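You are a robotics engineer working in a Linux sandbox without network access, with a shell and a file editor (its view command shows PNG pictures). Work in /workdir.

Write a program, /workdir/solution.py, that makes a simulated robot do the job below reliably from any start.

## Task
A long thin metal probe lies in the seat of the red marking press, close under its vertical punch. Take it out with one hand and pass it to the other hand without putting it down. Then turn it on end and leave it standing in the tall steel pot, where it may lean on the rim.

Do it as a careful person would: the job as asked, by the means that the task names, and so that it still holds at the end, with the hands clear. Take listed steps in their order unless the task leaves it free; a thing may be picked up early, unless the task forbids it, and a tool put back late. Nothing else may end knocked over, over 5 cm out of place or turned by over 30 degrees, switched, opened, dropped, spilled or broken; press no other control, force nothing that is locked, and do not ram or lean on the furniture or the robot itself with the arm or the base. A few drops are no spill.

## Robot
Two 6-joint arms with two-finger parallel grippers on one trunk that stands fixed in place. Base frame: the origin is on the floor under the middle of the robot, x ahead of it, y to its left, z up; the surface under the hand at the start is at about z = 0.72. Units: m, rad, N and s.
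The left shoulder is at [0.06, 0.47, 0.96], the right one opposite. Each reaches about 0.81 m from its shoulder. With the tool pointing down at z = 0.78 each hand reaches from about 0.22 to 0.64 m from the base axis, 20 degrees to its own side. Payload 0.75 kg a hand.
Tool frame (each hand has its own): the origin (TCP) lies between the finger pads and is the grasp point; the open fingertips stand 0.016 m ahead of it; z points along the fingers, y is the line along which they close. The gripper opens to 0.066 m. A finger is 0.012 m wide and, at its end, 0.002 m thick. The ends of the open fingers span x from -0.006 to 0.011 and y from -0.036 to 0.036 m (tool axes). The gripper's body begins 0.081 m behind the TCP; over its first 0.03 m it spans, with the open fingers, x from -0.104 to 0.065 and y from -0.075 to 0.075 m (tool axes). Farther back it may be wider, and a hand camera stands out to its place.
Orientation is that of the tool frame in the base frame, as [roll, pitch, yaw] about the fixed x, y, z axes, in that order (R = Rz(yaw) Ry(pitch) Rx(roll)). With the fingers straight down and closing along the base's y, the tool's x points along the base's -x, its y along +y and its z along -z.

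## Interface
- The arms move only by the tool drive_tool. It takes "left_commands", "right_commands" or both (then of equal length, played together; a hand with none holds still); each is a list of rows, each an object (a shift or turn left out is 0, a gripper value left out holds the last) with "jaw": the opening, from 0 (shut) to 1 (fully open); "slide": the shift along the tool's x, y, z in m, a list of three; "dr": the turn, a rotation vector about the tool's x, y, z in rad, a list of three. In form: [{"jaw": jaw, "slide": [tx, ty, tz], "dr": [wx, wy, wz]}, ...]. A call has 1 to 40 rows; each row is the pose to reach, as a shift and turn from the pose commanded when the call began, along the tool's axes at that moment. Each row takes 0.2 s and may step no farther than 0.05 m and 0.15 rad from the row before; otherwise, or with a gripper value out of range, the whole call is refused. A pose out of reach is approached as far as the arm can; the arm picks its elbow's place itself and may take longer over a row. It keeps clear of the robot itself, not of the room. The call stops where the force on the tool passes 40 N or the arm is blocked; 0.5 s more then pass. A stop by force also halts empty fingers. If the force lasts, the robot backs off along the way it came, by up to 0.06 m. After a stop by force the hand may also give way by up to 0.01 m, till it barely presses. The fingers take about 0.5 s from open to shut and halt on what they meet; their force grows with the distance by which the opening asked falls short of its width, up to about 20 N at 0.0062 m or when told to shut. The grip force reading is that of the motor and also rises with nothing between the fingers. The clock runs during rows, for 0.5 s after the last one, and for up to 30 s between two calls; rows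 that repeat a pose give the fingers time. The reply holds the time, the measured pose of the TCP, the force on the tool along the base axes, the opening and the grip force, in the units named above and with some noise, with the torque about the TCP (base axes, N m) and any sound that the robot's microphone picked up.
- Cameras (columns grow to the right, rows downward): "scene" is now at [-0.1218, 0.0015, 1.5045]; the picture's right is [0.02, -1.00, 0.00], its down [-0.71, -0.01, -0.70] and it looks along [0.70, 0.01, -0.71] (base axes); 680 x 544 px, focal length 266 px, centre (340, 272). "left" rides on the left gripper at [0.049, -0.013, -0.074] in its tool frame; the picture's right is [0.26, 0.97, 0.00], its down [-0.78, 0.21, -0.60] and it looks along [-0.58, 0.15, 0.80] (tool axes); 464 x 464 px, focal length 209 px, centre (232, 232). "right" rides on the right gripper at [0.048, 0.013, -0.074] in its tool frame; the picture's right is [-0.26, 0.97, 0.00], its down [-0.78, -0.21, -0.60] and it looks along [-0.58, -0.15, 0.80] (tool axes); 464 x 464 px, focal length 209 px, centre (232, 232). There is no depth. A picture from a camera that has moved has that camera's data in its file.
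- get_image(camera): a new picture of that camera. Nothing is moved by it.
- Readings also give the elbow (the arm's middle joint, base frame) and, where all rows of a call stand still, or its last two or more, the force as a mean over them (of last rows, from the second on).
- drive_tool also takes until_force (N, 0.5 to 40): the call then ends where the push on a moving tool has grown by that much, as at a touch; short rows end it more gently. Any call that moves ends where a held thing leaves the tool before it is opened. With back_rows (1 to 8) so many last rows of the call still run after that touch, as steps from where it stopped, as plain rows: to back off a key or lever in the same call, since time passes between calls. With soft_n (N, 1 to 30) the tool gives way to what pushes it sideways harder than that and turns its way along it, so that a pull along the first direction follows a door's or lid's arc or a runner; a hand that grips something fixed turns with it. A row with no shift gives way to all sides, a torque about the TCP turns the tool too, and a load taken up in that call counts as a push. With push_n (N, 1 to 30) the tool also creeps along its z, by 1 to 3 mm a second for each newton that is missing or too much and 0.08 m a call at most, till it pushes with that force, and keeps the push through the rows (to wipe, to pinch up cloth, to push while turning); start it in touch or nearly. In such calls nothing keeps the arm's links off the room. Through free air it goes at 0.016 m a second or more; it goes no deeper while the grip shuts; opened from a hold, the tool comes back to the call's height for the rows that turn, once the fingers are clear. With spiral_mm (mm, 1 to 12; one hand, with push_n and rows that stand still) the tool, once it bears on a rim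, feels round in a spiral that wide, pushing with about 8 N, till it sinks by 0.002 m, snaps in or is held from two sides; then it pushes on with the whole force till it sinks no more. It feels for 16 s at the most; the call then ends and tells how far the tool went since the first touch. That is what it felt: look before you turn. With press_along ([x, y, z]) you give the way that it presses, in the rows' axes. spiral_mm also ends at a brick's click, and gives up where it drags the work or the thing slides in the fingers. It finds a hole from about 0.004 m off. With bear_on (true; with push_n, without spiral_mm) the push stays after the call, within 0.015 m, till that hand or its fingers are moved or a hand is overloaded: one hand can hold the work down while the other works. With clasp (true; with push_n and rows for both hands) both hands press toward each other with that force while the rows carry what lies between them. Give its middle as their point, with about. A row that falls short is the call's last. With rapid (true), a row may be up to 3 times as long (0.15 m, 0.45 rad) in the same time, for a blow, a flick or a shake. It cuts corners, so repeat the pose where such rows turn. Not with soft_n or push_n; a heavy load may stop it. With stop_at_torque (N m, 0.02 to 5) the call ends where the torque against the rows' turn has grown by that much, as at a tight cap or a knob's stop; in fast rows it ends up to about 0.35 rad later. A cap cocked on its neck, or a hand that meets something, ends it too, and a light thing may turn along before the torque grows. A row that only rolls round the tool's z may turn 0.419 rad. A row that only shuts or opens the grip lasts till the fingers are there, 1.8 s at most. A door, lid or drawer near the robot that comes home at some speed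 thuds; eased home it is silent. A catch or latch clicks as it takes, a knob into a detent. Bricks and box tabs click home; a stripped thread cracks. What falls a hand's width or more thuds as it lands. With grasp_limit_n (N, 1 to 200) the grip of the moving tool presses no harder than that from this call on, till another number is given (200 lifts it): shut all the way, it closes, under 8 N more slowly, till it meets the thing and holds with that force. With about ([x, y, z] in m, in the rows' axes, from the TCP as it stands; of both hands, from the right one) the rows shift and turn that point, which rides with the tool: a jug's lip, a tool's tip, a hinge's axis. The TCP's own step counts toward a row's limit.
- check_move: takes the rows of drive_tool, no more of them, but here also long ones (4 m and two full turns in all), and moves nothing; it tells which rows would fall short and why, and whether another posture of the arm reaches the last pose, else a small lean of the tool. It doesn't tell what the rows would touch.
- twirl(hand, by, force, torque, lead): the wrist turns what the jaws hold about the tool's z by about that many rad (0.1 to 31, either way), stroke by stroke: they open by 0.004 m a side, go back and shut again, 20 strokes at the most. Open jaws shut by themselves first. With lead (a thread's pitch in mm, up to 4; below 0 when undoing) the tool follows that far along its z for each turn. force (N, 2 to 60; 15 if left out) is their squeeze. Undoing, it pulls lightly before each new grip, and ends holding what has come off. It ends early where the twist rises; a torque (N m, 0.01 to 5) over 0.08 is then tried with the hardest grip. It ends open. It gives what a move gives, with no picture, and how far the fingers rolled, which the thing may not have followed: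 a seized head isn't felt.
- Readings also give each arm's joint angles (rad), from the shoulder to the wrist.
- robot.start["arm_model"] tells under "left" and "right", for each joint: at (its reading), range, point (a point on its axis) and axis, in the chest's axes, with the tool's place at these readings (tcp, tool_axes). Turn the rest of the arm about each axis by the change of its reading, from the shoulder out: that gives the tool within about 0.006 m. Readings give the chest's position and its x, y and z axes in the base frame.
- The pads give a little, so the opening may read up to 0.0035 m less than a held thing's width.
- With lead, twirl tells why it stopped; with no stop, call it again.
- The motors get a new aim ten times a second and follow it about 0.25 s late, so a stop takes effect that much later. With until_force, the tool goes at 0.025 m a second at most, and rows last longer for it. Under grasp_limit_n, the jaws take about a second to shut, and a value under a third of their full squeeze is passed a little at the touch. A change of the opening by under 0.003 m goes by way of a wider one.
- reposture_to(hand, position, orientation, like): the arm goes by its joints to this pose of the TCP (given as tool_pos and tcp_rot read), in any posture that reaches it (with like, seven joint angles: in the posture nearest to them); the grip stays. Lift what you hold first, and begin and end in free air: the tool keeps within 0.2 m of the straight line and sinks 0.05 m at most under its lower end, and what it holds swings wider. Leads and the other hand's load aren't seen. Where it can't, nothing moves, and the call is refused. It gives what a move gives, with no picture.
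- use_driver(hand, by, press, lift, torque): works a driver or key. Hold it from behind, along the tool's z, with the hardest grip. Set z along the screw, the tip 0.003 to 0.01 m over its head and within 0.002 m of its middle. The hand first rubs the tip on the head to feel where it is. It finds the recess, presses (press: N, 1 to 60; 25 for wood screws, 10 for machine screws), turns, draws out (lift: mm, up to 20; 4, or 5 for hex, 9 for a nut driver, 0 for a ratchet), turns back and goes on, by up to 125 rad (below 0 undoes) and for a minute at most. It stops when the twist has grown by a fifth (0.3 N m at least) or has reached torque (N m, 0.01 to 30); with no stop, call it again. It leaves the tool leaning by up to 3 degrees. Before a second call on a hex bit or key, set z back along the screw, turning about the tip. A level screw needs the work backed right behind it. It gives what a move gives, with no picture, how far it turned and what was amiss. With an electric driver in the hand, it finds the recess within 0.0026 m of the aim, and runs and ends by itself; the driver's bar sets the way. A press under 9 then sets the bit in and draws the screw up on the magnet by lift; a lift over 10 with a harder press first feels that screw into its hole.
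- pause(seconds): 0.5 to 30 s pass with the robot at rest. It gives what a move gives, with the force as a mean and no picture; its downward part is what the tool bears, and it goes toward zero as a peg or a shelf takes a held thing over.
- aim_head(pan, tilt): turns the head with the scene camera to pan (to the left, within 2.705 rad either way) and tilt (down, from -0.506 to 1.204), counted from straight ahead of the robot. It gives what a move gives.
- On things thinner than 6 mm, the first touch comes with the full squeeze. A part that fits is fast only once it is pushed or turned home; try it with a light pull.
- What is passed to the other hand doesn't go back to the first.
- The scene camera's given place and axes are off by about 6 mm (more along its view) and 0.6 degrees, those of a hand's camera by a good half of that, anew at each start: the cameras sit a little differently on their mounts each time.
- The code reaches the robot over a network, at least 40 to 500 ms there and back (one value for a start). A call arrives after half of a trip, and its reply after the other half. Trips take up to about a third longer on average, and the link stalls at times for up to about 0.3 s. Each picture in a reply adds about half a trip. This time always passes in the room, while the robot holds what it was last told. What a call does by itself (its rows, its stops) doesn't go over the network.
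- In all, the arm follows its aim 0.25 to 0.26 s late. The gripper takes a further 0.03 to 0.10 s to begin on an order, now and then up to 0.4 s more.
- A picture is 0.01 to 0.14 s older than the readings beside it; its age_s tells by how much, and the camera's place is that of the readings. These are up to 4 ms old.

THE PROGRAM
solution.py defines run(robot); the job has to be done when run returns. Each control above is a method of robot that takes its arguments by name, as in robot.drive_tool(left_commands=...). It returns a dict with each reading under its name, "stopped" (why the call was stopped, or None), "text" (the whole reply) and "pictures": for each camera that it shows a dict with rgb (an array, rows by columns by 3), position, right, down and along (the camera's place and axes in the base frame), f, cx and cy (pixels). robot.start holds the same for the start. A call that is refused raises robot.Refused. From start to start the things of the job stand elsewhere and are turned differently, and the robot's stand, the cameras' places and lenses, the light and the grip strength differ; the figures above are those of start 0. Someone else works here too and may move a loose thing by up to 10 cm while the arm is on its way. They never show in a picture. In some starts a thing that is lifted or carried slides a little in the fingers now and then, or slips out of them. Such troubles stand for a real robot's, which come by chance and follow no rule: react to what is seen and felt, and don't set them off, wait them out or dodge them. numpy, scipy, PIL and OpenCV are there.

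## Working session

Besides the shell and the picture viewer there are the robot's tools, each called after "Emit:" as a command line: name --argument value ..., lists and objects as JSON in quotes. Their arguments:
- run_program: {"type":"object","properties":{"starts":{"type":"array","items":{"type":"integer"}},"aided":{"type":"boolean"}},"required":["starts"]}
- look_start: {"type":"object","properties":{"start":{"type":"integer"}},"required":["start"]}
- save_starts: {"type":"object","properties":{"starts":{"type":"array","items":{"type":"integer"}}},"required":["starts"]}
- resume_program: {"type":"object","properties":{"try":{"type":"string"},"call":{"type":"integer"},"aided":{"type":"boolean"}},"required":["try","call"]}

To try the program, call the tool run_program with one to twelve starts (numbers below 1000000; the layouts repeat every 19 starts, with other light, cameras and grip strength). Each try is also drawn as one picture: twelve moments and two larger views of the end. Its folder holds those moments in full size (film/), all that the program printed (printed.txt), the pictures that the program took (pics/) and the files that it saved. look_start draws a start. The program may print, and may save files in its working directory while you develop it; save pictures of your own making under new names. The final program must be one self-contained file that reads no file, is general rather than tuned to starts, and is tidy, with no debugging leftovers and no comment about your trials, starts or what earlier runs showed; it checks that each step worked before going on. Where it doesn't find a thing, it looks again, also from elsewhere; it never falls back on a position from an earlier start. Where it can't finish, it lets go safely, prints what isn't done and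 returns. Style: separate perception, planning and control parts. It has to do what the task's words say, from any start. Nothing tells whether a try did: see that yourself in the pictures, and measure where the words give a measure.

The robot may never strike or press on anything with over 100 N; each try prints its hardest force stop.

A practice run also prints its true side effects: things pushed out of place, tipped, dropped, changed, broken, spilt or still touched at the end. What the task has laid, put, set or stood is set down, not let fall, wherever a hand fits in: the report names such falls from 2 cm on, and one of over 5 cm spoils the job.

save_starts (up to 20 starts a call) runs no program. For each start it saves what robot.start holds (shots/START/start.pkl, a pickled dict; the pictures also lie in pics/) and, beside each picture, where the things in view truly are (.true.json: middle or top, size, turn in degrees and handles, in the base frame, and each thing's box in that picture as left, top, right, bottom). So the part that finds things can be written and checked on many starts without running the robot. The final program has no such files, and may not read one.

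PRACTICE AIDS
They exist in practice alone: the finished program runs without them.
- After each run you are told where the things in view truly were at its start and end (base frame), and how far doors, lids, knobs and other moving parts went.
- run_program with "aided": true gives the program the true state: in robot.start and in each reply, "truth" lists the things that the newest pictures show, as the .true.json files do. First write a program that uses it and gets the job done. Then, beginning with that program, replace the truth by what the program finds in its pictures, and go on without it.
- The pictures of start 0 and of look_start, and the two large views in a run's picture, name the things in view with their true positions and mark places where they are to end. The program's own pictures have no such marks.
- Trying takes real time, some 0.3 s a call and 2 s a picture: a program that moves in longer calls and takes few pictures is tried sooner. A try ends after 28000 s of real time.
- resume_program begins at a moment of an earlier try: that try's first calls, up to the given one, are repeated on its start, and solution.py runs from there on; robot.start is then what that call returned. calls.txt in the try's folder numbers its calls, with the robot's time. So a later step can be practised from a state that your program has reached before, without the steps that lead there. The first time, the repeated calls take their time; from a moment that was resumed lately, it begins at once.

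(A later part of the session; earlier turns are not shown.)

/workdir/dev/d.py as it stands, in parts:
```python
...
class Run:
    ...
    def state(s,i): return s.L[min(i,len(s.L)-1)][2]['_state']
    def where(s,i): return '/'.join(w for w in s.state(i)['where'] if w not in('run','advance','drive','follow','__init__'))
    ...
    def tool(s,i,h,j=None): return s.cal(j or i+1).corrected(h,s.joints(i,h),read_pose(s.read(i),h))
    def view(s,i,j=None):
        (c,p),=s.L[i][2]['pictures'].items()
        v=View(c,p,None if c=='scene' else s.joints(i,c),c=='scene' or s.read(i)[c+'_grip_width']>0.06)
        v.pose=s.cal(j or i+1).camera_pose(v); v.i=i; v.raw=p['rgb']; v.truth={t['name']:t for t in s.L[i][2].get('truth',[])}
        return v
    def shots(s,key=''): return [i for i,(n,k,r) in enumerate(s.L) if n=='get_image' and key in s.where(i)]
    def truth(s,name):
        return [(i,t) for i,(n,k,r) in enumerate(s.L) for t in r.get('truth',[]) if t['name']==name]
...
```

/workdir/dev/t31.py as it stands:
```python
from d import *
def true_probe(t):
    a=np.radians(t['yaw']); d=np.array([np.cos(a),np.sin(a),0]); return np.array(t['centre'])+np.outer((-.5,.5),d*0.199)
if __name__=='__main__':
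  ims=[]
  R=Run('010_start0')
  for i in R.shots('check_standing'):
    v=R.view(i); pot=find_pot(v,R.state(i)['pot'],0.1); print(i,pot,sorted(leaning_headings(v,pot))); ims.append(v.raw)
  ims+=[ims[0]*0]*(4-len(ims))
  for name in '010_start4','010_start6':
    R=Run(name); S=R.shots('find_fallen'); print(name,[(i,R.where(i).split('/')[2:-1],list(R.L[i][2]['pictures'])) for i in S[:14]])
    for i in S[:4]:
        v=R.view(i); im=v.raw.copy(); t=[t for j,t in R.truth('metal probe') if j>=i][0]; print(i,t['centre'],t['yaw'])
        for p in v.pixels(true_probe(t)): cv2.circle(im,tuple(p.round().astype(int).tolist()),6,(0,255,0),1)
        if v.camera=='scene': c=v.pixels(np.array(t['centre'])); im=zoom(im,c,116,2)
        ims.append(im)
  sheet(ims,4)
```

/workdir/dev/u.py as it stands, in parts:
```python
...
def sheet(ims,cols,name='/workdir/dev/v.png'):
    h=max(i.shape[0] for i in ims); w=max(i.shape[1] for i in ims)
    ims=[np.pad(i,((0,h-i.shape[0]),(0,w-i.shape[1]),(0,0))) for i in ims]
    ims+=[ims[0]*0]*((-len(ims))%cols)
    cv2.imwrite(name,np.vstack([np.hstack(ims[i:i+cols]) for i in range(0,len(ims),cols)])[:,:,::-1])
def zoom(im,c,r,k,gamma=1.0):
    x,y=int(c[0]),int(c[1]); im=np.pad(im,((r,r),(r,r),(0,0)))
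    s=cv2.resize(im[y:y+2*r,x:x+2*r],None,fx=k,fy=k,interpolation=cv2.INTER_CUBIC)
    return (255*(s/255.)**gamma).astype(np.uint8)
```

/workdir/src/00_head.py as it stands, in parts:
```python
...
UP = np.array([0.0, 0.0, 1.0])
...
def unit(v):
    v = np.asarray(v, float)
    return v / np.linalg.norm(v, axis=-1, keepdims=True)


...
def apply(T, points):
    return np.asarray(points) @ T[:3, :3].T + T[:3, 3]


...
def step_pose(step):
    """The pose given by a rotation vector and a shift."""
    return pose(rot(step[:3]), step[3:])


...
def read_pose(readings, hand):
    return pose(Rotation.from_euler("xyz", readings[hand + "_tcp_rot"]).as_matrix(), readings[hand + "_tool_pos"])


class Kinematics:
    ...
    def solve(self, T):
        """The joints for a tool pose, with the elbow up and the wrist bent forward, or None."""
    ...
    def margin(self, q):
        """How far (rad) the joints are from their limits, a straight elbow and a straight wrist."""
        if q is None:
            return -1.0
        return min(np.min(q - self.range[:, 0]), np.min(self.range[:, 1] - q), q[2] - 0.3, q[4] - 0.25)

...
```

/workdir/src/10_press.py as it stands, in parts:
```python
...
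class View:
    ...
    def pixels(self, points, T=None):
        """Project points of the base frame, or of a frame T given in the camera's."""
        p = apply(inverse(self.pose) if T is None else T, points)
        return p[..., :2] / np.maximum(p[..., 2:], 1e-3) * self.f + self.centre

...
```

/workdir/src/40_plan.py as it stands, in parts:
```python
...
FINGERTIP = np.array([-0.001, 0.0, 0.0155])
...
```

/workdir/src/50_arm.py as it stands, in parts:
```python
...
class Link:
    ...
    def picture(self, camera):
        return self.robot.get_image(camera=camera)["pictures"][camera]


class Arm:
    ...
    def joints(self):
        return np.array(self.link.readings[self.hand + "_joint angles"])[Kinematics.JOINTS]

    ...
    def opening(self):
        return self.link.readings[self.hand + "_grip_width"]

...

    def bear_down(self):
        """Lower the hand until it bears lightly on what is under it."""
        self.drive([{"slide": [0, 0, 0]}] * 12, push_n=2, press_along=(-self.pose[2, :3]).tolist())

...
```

```bash
cd /workdir/dev && cat > t36.py <<'EOF'
from t31 import *
for name in sys.argv[1:]:
    R=Run(name); n=0; print(name)
    for i,(nm,kw,r) in enumerate(R.L):
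        if i and 'pick_up' in R.where(i) and 'find_fallen' not in R.where(i):
            h='left' if 'left_commands' in kw else 'right'
            T=R.tool(i,h); t=[t for j,t in R.truth('metal probe') if j<=i][-1]; tp=true_probe(t); f=apply(T,FINGERTIP); al=unit(tp[1]-tp[0]); d=f-tp.mean(0)
            print(i,R.where(i),'tip',f,'along/side',np.array([d@al,d@np.cross(UP,al)]),'z',T[:3,2],'y.z',round(T[2,1],3),'w',r[h+'_grip_width'],'F',r[h+'_force'],'q',R.joints(i,h))
            if 'bear_down' in R.where(i): print('      ',r['text'][:200].replace('\n',' '))
            n+=1
            if n>15: break
EOF
python t36.py 011_start4 011_start8 011_start0 011_start6
```

```text
011_start4
71 pick_up/travel/swing tip [0.356 0.433 0.919] along/side [-0.069  0.   ] z [-0.148 -0.546 -0.825] y.z -0.001 w 0.066 F [-12.5, -4.3, -2.0] q [-0.255  0.075  2.047  0.546  1.379  0.916]
72 pick_up/open tip [0.357 0.434 0.919] along/side [-0.07   0.001] z [-0.143 -0.552 -0.822] y.z -0.003 w 0.0279 F [-10.5, -3.8, 0.3] q [-0.26   0.075  2.046  0.553  1.381  0.916]
73 pick_up/glide tip [0.352 0.414 0.737] along/side [-0.05   0.001] z [-0.145 -0.533 -0.833] y.z -0.005 w 0.0279 F [-8.7, -0.3, 7.8] q [-0.195  0.525  2.182  0.74   0.866  0.571]
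74 pick_up/settle tip [0.35  0.418 0.735] along/side [-0.053 -0.002] z [-0.142 -0.527 -0.838] y.z 0.006 w 0.0279 F [5.4, 0.0, 3.0] q [-0.204  0.525  2.19   0.738  0.852  0.581]
75 pick_up/bear_down tip [0.347 0.419 0.726] along/side [-0.054 -0.005] z [-0.145 -0.525 -0.839] y.z 0.009 w 0.0279 F [-0.1, -1.2, 5.7] q [-0.206  0.552  2.192  0.749  0.831  0.56 ]
       time: 163.9 left_tool_pos: [0.3513, 0.4287, 0.7417] left_tcp_rot: [3.096, -0.588, -1.726] left_force: [-0.1, -1.2, 5.7] left_mean force: [1.71, 0.29, 5.48] left_moment: [-0.31, 0.25, -0.15] left_grip_
76 pick_up/shut_on tip [0.347 0.419 0.725] along/side [-0.053  0.001] z [-0.142 -0.525 -0.839] y.z 0.006 w 0.0 F [-1.2, 0.2, 6.6] q [-0.208  0.553  2.192  0.75   0.831  0.555]
97 pick_up/travel/swing tip [0.353 0.433 0.918] along/side [-0.068 -0.003] z [-0.156 -0.541 -0.826] y.z 0.014 w 0.066 F [-10.4, -3.6, -1.8] q [-0.255  0.07   2.054  0.541  1.381  0.93 ]
98 pick_up/open tip [0.353 0.433 0.918] along/side [-0.068 -0.002] z [-0.156 -0.543 -0.825] y.z 0.014 w 0.0279 F [-10.0, -2.6, -2.4] q [-0.255  0.07   2.054  0.543  1.382  0.93 ]
99 pick_up/glide tip [0.351 0.417 0.738] along/side [-0.052 -0.   ] z [-0.132 -0.53  -0.838] y.z -0.006 w 0.0279 F [-9.1, -0.7, 7.1] q [-0.202  0.513  2.192  0.742  0.855  0.579]
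100 pick_up/bear_down tip [0.351 0.416 0.73 ] along/side [-0.052 -0.   ] z [-0.133 -0.53  -0.838] y.z -0.006 w 0.0279 F [-8.9, -0.4, 7.2] q [-0.202  0.541  2.19   0.759  0.836  0.555]
       time: 219.1 left_tool_pos: [0.3553, 0.4262, 0.7456] left_tcp_rot: [3.114, -0.591, -1.736] left_force: [-8.9, -0.4, 7.2] left_mean force: [-8.8, -0.22, 7.33] left_moment: [-0.29, 0.3, -0.2] left_grip_w
101 pick_up/shut_on tip [0.352 0.416 0.729] along/side [-0.052  0.   ] z [-0.13  -0.531 -0.837] y.z -0.012 w 0.0 F [-6.1, -1.6, 7.2] q [-0.202  0.543  2.189  0.764  0.834  0.546]
122 pick_up/travel/swing tip [0.355 0.43  0.922] along/side [-0.066  0.001] z [-0.149 -0.554 -0.819] y.z -0.001 w 0.0657 F [-9.9, -3.4, -1.1] q [-0.253  0.068  2.047  0.557  1.388  0.922]
123 pick_up/open tip [0.356 0.43  0.922] along/side [-0.066  0.001] z [-0.147 -0.555 -0.819] y.z 0.0 w 0.0276 F [-9.5, -1.6, 1.0] q [-0.253  0.068  2.047  0.559  1.388  0.927]
124 pick_up/glide tip [0.352 0.417 0.74 ] along/side [-0.052 -0.   ] z [-0.136 -0.53  -0.837] y.z -0.005 w 0.0276 F [-9.6, -0.9, 6.6] q [-0.204  0.511  2.19   0.738  0.862  0.581]
125 pick_up/bear_down tip [0.351 0.417 0.73 ] along/side [-0.052 -0.   ] z [-0.138 -0.531 -0.836] y.z -0.005 w 0.0276 F [-8.0, -0.8, 8.0] q [-0.202  0.545  2.183  0.756  0.841  0.555]
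       time: 274.4 left_tool_pos: [0.3555, 0.4265, 0.7457] left_tcp_rot: [3.112, -0.594, -1.74] left_force: [-8.0, -0.8, 8.0] left_mean force: [-8.72, -0.28, 7.29] left_moment: [-0.28, 0.31, -0.2] left_grip_
126 pick_up/shut_on tip [0.353 0.416 0.729] along/side [-0.052  0.002] z [-0.131 -0.532 -0.837] y.z -0.012 w 0.0 F [-5.1, -0.1, 7.7] q [-0.202  0.545  2.183  0.761  0.84   0.548]
011_start8
71 pick_up/travel/swing tip [0.432 0.502 0.916] along/side [-0.067 -0.004] z [-0.028 -0.54  -0.841] y.z 0.02 w 0.0657 F [-12.2, -6.2, -0.5] q [-0.37   0.272  1.768  0.51   1.372  0.911]
72 pick_up/open tip [0.433 0.502 0.916] along/side [-0.067 -0.004] z [-0.028 -0.54  -0.841] y.z 0.022 w 0.0278 F [-8.7, -3.4, 0.4] q [-0.37   0.274  1.768  0.51   1.372  0.915]
73 pick_up/glide tip [0.435 0.485 0.742] along/side [-0.05  -0.001] z [-0.003 -0.527 -0.85 ] y.z -0.006 w 0.0278 F [-10.2, -2.6, 6.6] q [-0.325  0.618  1.908  0.653  0.92   0.639]
74 pick_up/settle tip [0.433 0.488 0.739] along/side [-0.053 -0.002] z [-0.005 -0.525 -0.851] y.z -0.005 w 0.0278 F [-6.0, -3.1, 5.9] q [-0.332  0.623  1.906  0.644  0.918  0.63 ]
75 pick_up/bear_down tip [0.432 0.489 0.73 ] along/side [-0.054 -0.004] z [-0.008 -0.522 -0.853] y.z -0.002 w 0.0278 F [-8.9, -3.0, 6.4] q [-0.333  0.649  1.902  0.649  0.902  0.614]
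       time: 174.8 left_tool_pos: [0.432, 0.4989, 0.7415] left_tcp_rot: [-3.075, -0.525, -1.719] left_force: [-8.9, -3.0, 6.4] left_mean force: [-8.42, -3.3, 6.35] left_moment: [-0.13, 0.23, -0.17] left_grip
76 pick_up/shut_on tip [0.433 0.49  0.729] along/side [-0.055 -0.003] z [-0.008 -0.525 -0.851] y.z -0.005 w 0.0 F [-10.2, -4.0, 5.8] q [-0.335  0.653  1.901  0.653  0.901  0.606]
97 pick_up/travel/swing tip [0.436 0.501 0.923] along/side [-0.066 -0.   ] z [-0.008 -0.535 -0.845] y.z -0.005 w 0.066 F [-12.8, -5.0, -0.5] q [-0.365  0.257  1.763  0.513  1.367  0.908]
98 pick_up/open tip [0.436 0.501 0.924] along/side [-0.066 -0.   ] z [-0.007 -0.536 -0.844] y.z -0.004 w 0.0281 F [-11.9, -5.4, -1.4] q [-0.367  0.257  1.761  0.515  1.368  0.911]
99 pick_up/glide tip [0.435 0.489 0.74 ] along/side [-0.054 -0.001] z [-0.008 -0.526 -0.851] y.z 0.002 w 0.0281 F [-9.6, -1.7, 6.3] q [-0.333  0.627  1.897  0.641  0.927  0.642]
100 pick_up/bear_down tip [0.435 0.489 0.73 ] along/side [-0.054 -0.001] z [-0.01  -0.526 -0.85 ] y.z 0.004 w 0.0281 F [-10.4, -2.8, 7.2] q [-0.333  0.654  1.89   0.649  0.911  0.627]
       time: 235.4 left_tool_pos: [0.4345, 0.4988, 0.7413] left_tcp_rot: [-3.082, -0.53, -1.708] left_force: [-10.4, -2.8, 7.2] left_mean force: [-9.12, -2.3, 6.42] left_moment: [-0.15, 0.2, -0.14] left_grip
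101 pick_up/shut_on tip [0.437 0.489 0.73 ] along/side [-0.054  0.001] z [ 0.    -0.529 -0.849] y.z -0.01 w 0.0 F [-0.5, 0.0, 3.9] q [-0.333  0.656  1.89   0.661  0.906  0.609]
122 pick_up/travel/swing tip [0.436 0.505 0.922] along/side [-0.07 -0.  ] z [ 0.006 -0.545 -0.838] y.z -0.022 w 0.0657 F [-12.4, -6.7, -1.4] q [-0.382  0.258  1.77   0.527  1.363  0.878]
123 pick_up/open tip [0.436 0.506 0.922] along/side [-0.071 -0.   ] z [ 0.004 -0.545 -0.838] y.z -0.018 w 0.0278 F [-8.4, -4.0, -0.1] q [-0.382  0.258  1.768  0.527  1.365  0.883]
124 pick_up/glide tip [0.437 0.487 0.738] along/side [-0.052  0.001] z [ 0.002 -0.525 -0.851] y.z -0.009 w 0.0278 F [-9.9, -4.0, 6.1] q [-0.328  0.628  1.901  0.654  0.911  0.632]
125 pick_up/settle tip [0.434 0.488 0.74 ] along/side [-0.053 -0.002] z [-0.011 -0.525 -0.851] y.z 0.004 w 0.0278 F [11.1, 2.6, -10.5] q [-0.33   0.625  1.901  0.639  0.925  0.642]
126 pick_up/bear_down tip [0.435 0.489 0.739] along/side [-0.054 -0.001] z [-0.002 -0.522 -0.853] y.z -0.007 w 0.0278 F [-4.5, -1.4, 3.9] q [-0.332  0.625  1.902  0.646  0.915  0.635]
       time: 297.4 left_tool_pos: [0.435, 0.4986, 0.7511] left_tcp_rot: [-3.07, -0.524, -1.716] left_force: [-4.5, -1.4, 3.9] left_mean force: [4.78, 1.27, -3.33] left_moment: [-0.13, 0.17, -0.15] left_grip_
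011_start0
70 pick_up/travel/swing tip [ 0.381 -0.013  0.915] along/side [-0.03   0.004] z [-0.119 -0.307 -0.944] y.z -0.001 w 0.066 F [-18.6, 19.9, -4.7] q [ 0.86   0.717  0.937  0.38   1.292 -1.108]
71 pick_up/open tip [ 0.381 -0.014  0.915] along/side [-0.03   0.003] z [-0.122 -0.306 -0.944] y.z -0.003 w 0.0281 F [-18.0, 19.5, -3.5] q [ 0.86   0.723  0.927  0.382  1.299 -1.108]
72 pick_up/glide tip [ 0.379 -0.021  0.732] along/side [-0.038  0.003] z [-0.115 -0.306 -0.945] y.z 0.003 w 0.0281 F [-12.1, 15.9, 5.8] q [ 0.874  0.974  1.084  0.438  0.902 -1.237]
73 pick_up/bear_down tip [ 0.38  -0.023  0.722] along/side [-0.039  0.002] z [-0.115 -0.308 -0.944] y.z 0.006 w 0.0288 F [-11.1, 15.4, 8.8] q [ 0.874  0.998  1.068  0.442  0.892 -1.246]
       time: 150.6 left_tool_pos: [0.3887, -0.0264, 0.7465] left_tcp_rot: [3.14, 0.409, 1.269] left_force: [-11.1, 15.4, 8.8] left_mean force: [-12.27, 16.26, 8.17] left_moment: [0.26, 0.08, -0.14] left_grip
74 pick_up/shut_on tip [ 0.379 -0.024  0.722] along/side [-0.039  0.006] z [-0.112 -0.312 -0.943] y.z 0.008 w 0.0029 F [-8.5, 11.4, 7.9] q [ 0.876  0.998  1.066  0.443  0.89  -1.241]
75 pick_up/glide tip [ 0.376 -0.019  0.89 ] along/side [-0.039  0.005] z [-0.133 -0.287 -0.949] y.z -0.023 w 0.0026 F [-0.9, 1.0, -9.4] q [ 0.874  0.757  0.939  0.377  1.271 -1.093]
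011_start6
59 pick_up/travel/swing tip [ 0.319 -0.196  1.019] along/side [ 0.185 -0.196] z [-0.075  0.206 -0.976] y.z 0.208 w 0.0659 F [-9.5, -7.9, -4.6] q [ 0.714 -0.009  1.686  0.19   1.414  0.639]
60 pick_up/travel/swing tip [ 0.523 -0.1    0.915] along/side [0.093 0.011] z [-0.005  0.57  -0.821] y.z 0.009 w 0.0659 F [-17.6, -9.7, -0.9] q [0.506 0.668 1.122 0.576 1.14  1.829]
61 pick_up/open tip [ 0.524 -0.099  0.915] along/side [0.092 0.012] z [-0.004  0.574 -0.819] y.z 0.01 w 0.0279 F [-17.5, -8.7, -0.8] q [0.506 0.67  1.121 0.579 1.136 1.829]
62 pick_up/glide tip [ 0.522 -0.086  0.729] along/side [0.079 0.01 ] z [-0.005  0.559 -0.829] y.z 0.0 w 0.0279 F [-15.7, -10.1, 7.0] q [0.534 0.984 1.176 0.716 0.833 1.6  ]
63 pick_up/settle tip [ 0.521 -0.084  0.728] along/side [0.077 0.009] z [-0.015  0.564 -0.826] y.z -0.003 w 0.0279 F [-10.8, -7.4, 5.9] q [0.534 0.997 1.162 0.724 0.845 1.59 ]
64 pick_up/bear_down tip [ 0.522 -0.083  0.72 ] along/side [0.076 0.009] z [-0.015  0.568 -0.823] y.z -0.001 w 0.0275 F [-10.3, -8.2, 8.2] q [0.534 1.016 1.152 0.737 0.836 1.574]
       time: 141.1 left_tool_pos: [0.2785, 0.5558, 1.0474] left_tcp_rot: [3.117, -0.049, -2.736] left_force: [0.1, 0.5, 0.1] left_mean force: [0.74, 0.16, 0.12] left_moment: [-0.02, 0.01, 0.08] left_grip_wid
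65 pick_up/shut_on tip [ 0.523 -0.082  0.72 ] along/side [0.075 0.008] z [-0.01   0.57  -0.822] y.z 0.002 w 0.0025 F [-4.8, -4.6, 6.1] q [0.534 1.016 1.152 0.738 0.831 1.573]
66 pick_up/glide tip [ 0.517 -0.085  0.89 ] along/side [0.076 0.007] z [-0.029  0.549 -0.835] y.z -0.019 w 0.0025 F [0.6, -0.3, -8.2] q [0.539 0.723 1.098 0.56  1.127 1.862]
```

```bash
cd /workdir/dev && cat > t37.py <<'EOF'
from t31 import *
R=Run('011_start5'); ims=[]
for i,(nm,kw,r) in enumerate(R.L):
    if i>len(R.L)-8 and nm!='get_image':
        T=R.tool(i,'left'); K=R.K['left']; q=K.solve(T)
        print(i,R.where(i),T[:3,3],R.joints(i,'left'),q,K.margin(q))
print(R.K['left'].range.T)
S=R.shots('find_fallen'); t=[t for j,t in R.truth('metal probe')][-1]; tp=true_probe(t)
k=max(j for j in range(1,S[0]) if R.state(j)['lh'] is not None); print('held',apply(R.tool(k,'left'),R.state(k)['lh']).mean(0),tp)
for i in S[:16]:
    v=R.view(i); im=v.raw.copy()
    for p in v.pixels(tp): cv2.circle(im,tuple(np.clip(p,-999,999).round().astype(int).tolist()),6,(0,255,0),1)
    if v.camera=='scene': im=zoom(im,v.pixels(tp.mean(0)),116,2).copy()
    cv2.putText(im,str(i),(5,25),0,0.8,(255,255,0),2); ims.append(cv2.resize(im,(400,400),interpolation=cv2.INTER_AREA))
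sheet(ims,4)
EOF
python t37.py
```

```text
213 check_standing/looks_at/travel/swing [0.483 0.448 0.936] [ 0.124 -0.024  2.442 -2.745  0.319  2.068] [ 0.115 -0.019  2.441 -2.737  0.354  1.979] 0.10398765740283267
215 step_back/open [0.483 0.449 0.936] [ 0.124 -0.024  2.443 -2.747  0.319  2.068] [ 0.113 -0.019  2.443 -2.744  0.355  1.983] 0.10485660991710333
216 step_back/open [0.483 0.449 0.935] [ 0.124 -0.024  2.445 -2.747  0.321  2.068] [ 0.114 -0.019  2.444 -2.738  0.355  1.98 ] 0.10485965587371693
217 step_back/open [0.482 0.449 0.935] [ 0.124 -0.024  2.445 -2.747  0.321  2.068] [ 0.114 -0.018  2.444 -2.735  0.355  1.975] 0.1053389123606503
218 step_back/open [0.482 0.449 0.935] [ 0.124 -0.023  2.445 -2.747  0.321  2.068] [ 0.113 -0.018  2.444 -2.74   0.355  1.979] 0.10491053578312126
219 step_back/open [0.482 0.449 0.935] [ 0.124 -0.023  2.447 -2.747  0.321  2.068] [ 0.114 -0.018  2.445 -2.737  0.356  1.977] 0.10586980567490745
[[-3.054 -1.815  0.035 -3.054 -1.833 -3.054]
 [ 3.054  1.222  3.107  3.054  2.199  3.054]]
held [0.384 0.234 0.954] [[0.182 0.114 0.722]
 [0.354 0.214 0.722]]
```

View /workdir/dev/v.png

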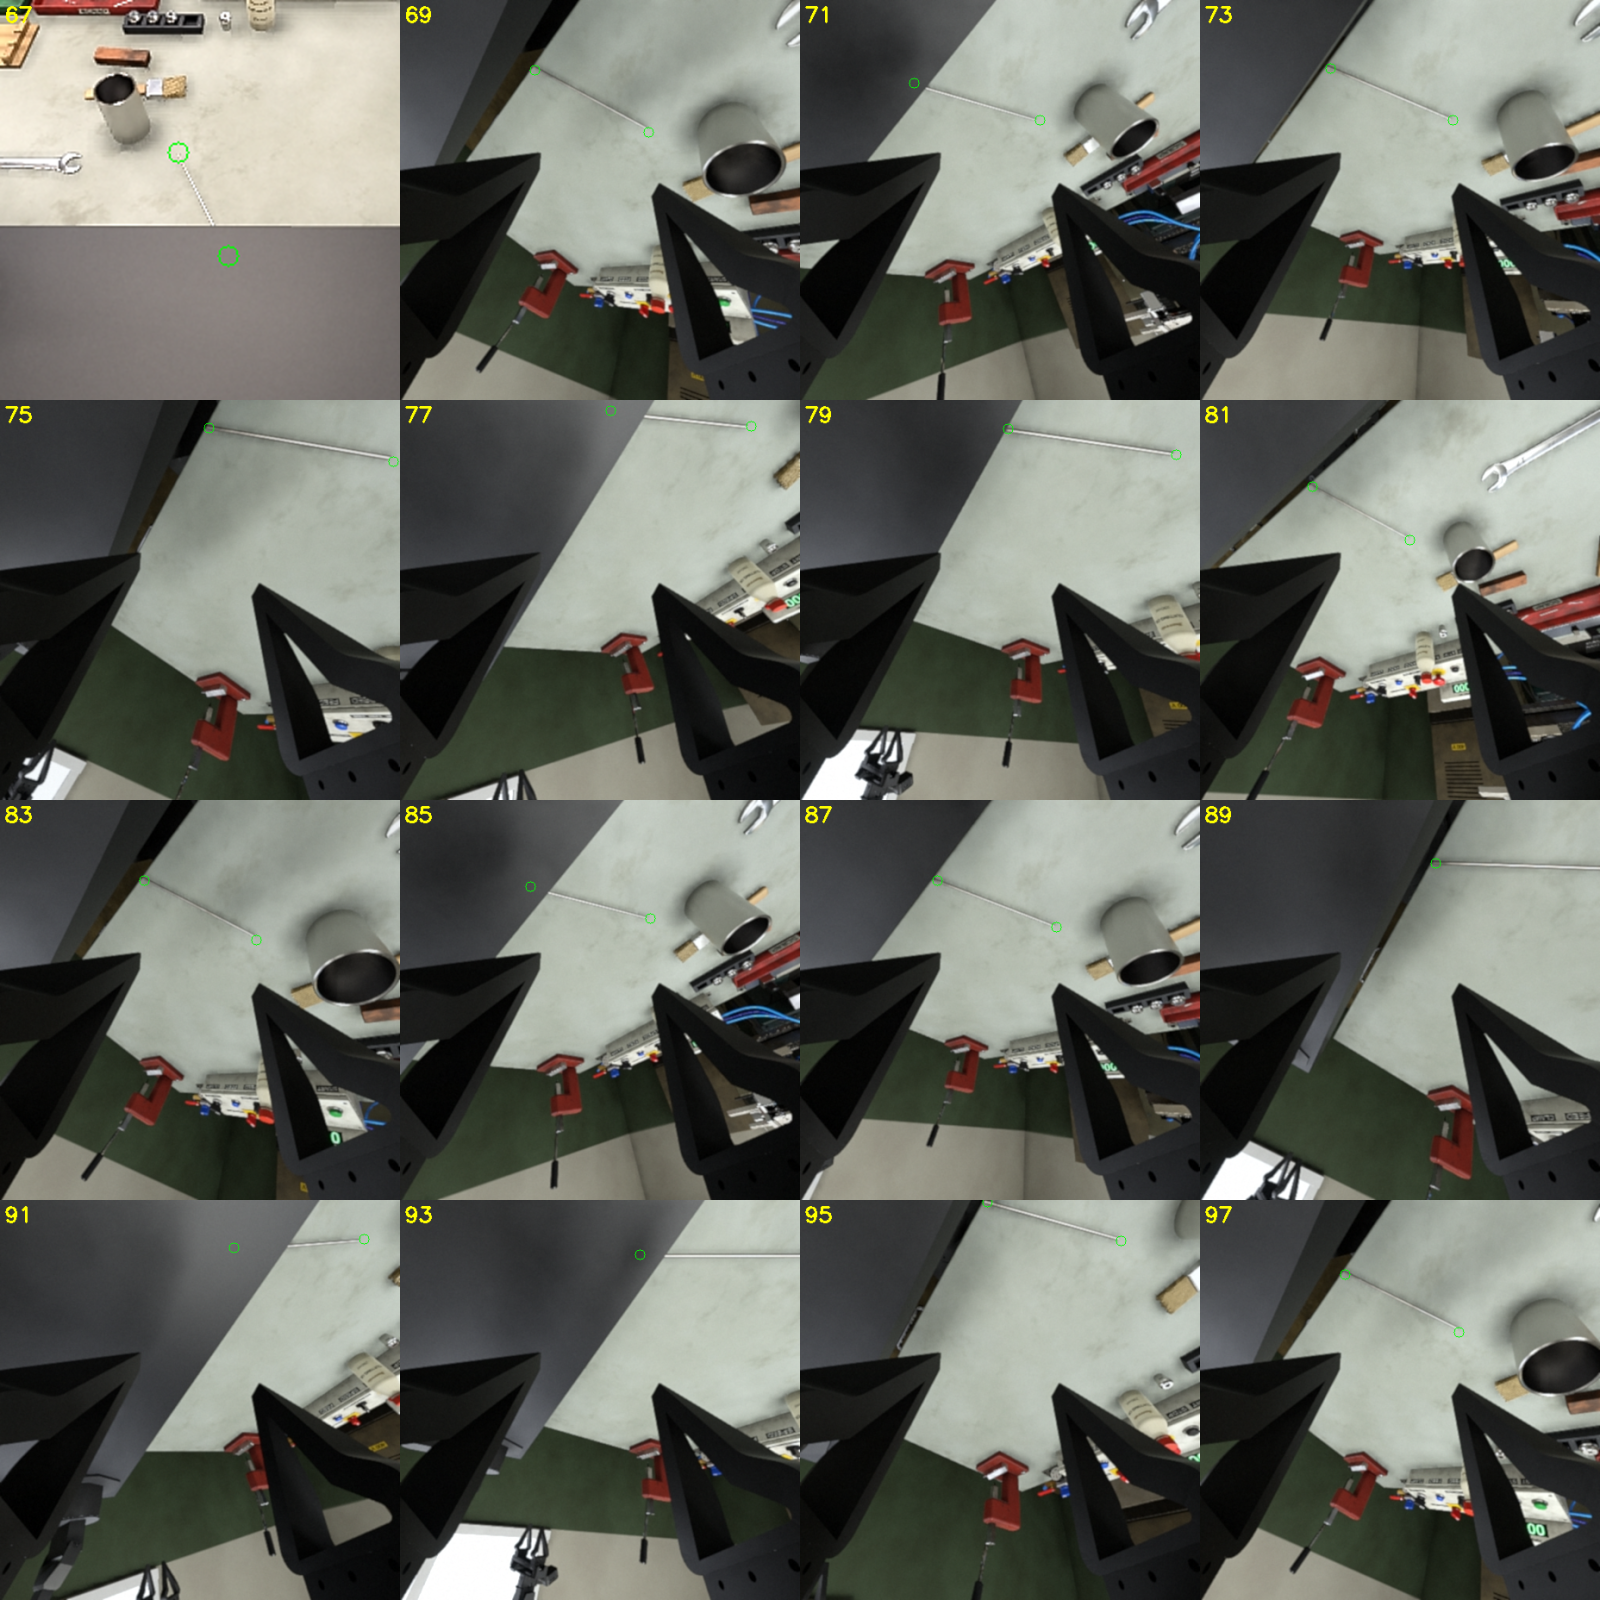

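```bash
cd /workdir/dev && cat > t38.py <<'EOF'
from t31 import *
R=Run('011_start5'); K=R.K['left']
for i,(nm,kw,r) in enumerate(R.L):
    if i and 'check_standing' in R.where(i) and 'left_commands' in kw: print(i,R.where(i),R.joints(i,'left'),len(kw['left_commands']))
# replay the aim
aim=read_pose(R.L[0][2],'left')
for i,(nm,kw,r) in enumerate(R.L):
    if 'left_commands' in kw:
        row=kw['left_commands'][-1]; aim=aim@step_pose(np.r_[row.get('dr',(0,0,0)),row.get('slide',(0,0,0))])
        if r.get('stopped'): aim=read_pose(r,'left')
        if i>205: q=K.solve(aim); print(i,q,K.margin(q),R.joints(i,'left'))
EOF
python t38.py
```

```text
55 check_standing/looks_at/travel/swing [-0.276 -0.082  2.068  0.668  1.361 -0.635] 20
56 check_standing/looks_at/travel/swing [-0.407 -0.094  2.096  0.806  1.37  -0.883] 3
58 check_standing/looks_at/travel/swing [ 0.459 -0.963  2.674 -0.005  0.557  0.093] 11
60 check_standing/looks_at/travel/swing [ 1.319 -0.073  2.1   -0.829  1.365  1.049] 12
62 check_standing/looks_at/travel/swing [ 1.283 -0.567  2.496 -0.892  1.061  1.143] 5
64 check_standing/looks_at/travel/swing [-0.375 -0.525  2.513  0.899  1.077 -0.99 ] 19
129 check_standing/looks_at/travel/swing [-0.377 -0.082  2.138  0.784  1.395 -0.848] 11
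131 check_standing/looks_at/travel/swing [ 0.445 -1.058  2.665  0.045  0.592  0.066] 12
133 check_standing/looks_at/travel/swing [ 1.388 -0.086  2.105 -0.892  1.375  1.136] 13
135 check_standing/looks_at/travel/swing [ 1.339 -0.59   2.52  -0.88   1.105  1.182] 5
137 check_standing/looks_at/travel/swing [-0.475 -0.546  2.539  0.906  1.138 -1.058] 20
211 check_standing/looks_at/travel/swing [-0.621  0.222  1.192  0.346  1.496 -0.485] 15
213 check_standing/looks_at/travel/swing [ 0.124 -0.024  2.442 -2.745  0.319  2.068] 18
206 [ 1.485  0.276  2.389 -1.066  1.227 -0.469] 0.7172718757334757 [-0.836  0.035  1.911  0.117  1.817 -0.431]
208 [ 1.459  0.388  1.989 -1.053  1.54  -0.449] 0.6595931760258269 [-1.082  0.182  1.712 -0.066  2.059 -0.408]
209 [ 1.459  0.388  1.989 -1.053  1.54  -0.449] 0.6595931760258269 [-1.084  0.182  1.71  -0.066  2.059 -0.408]
211 [ 2.119  0.052  2.419 -0.206  0.847 -0.929] 0.5969073225446935 [-0.621  0.222  1.192  0.346  1.496 -0.485]
213 [ 0.054  0.788  2.753 -0.565  0.032  2.787] -0.2184877208675866 [ 0.124 -0.024  2.442 -2.745  0.319  2.068]
```

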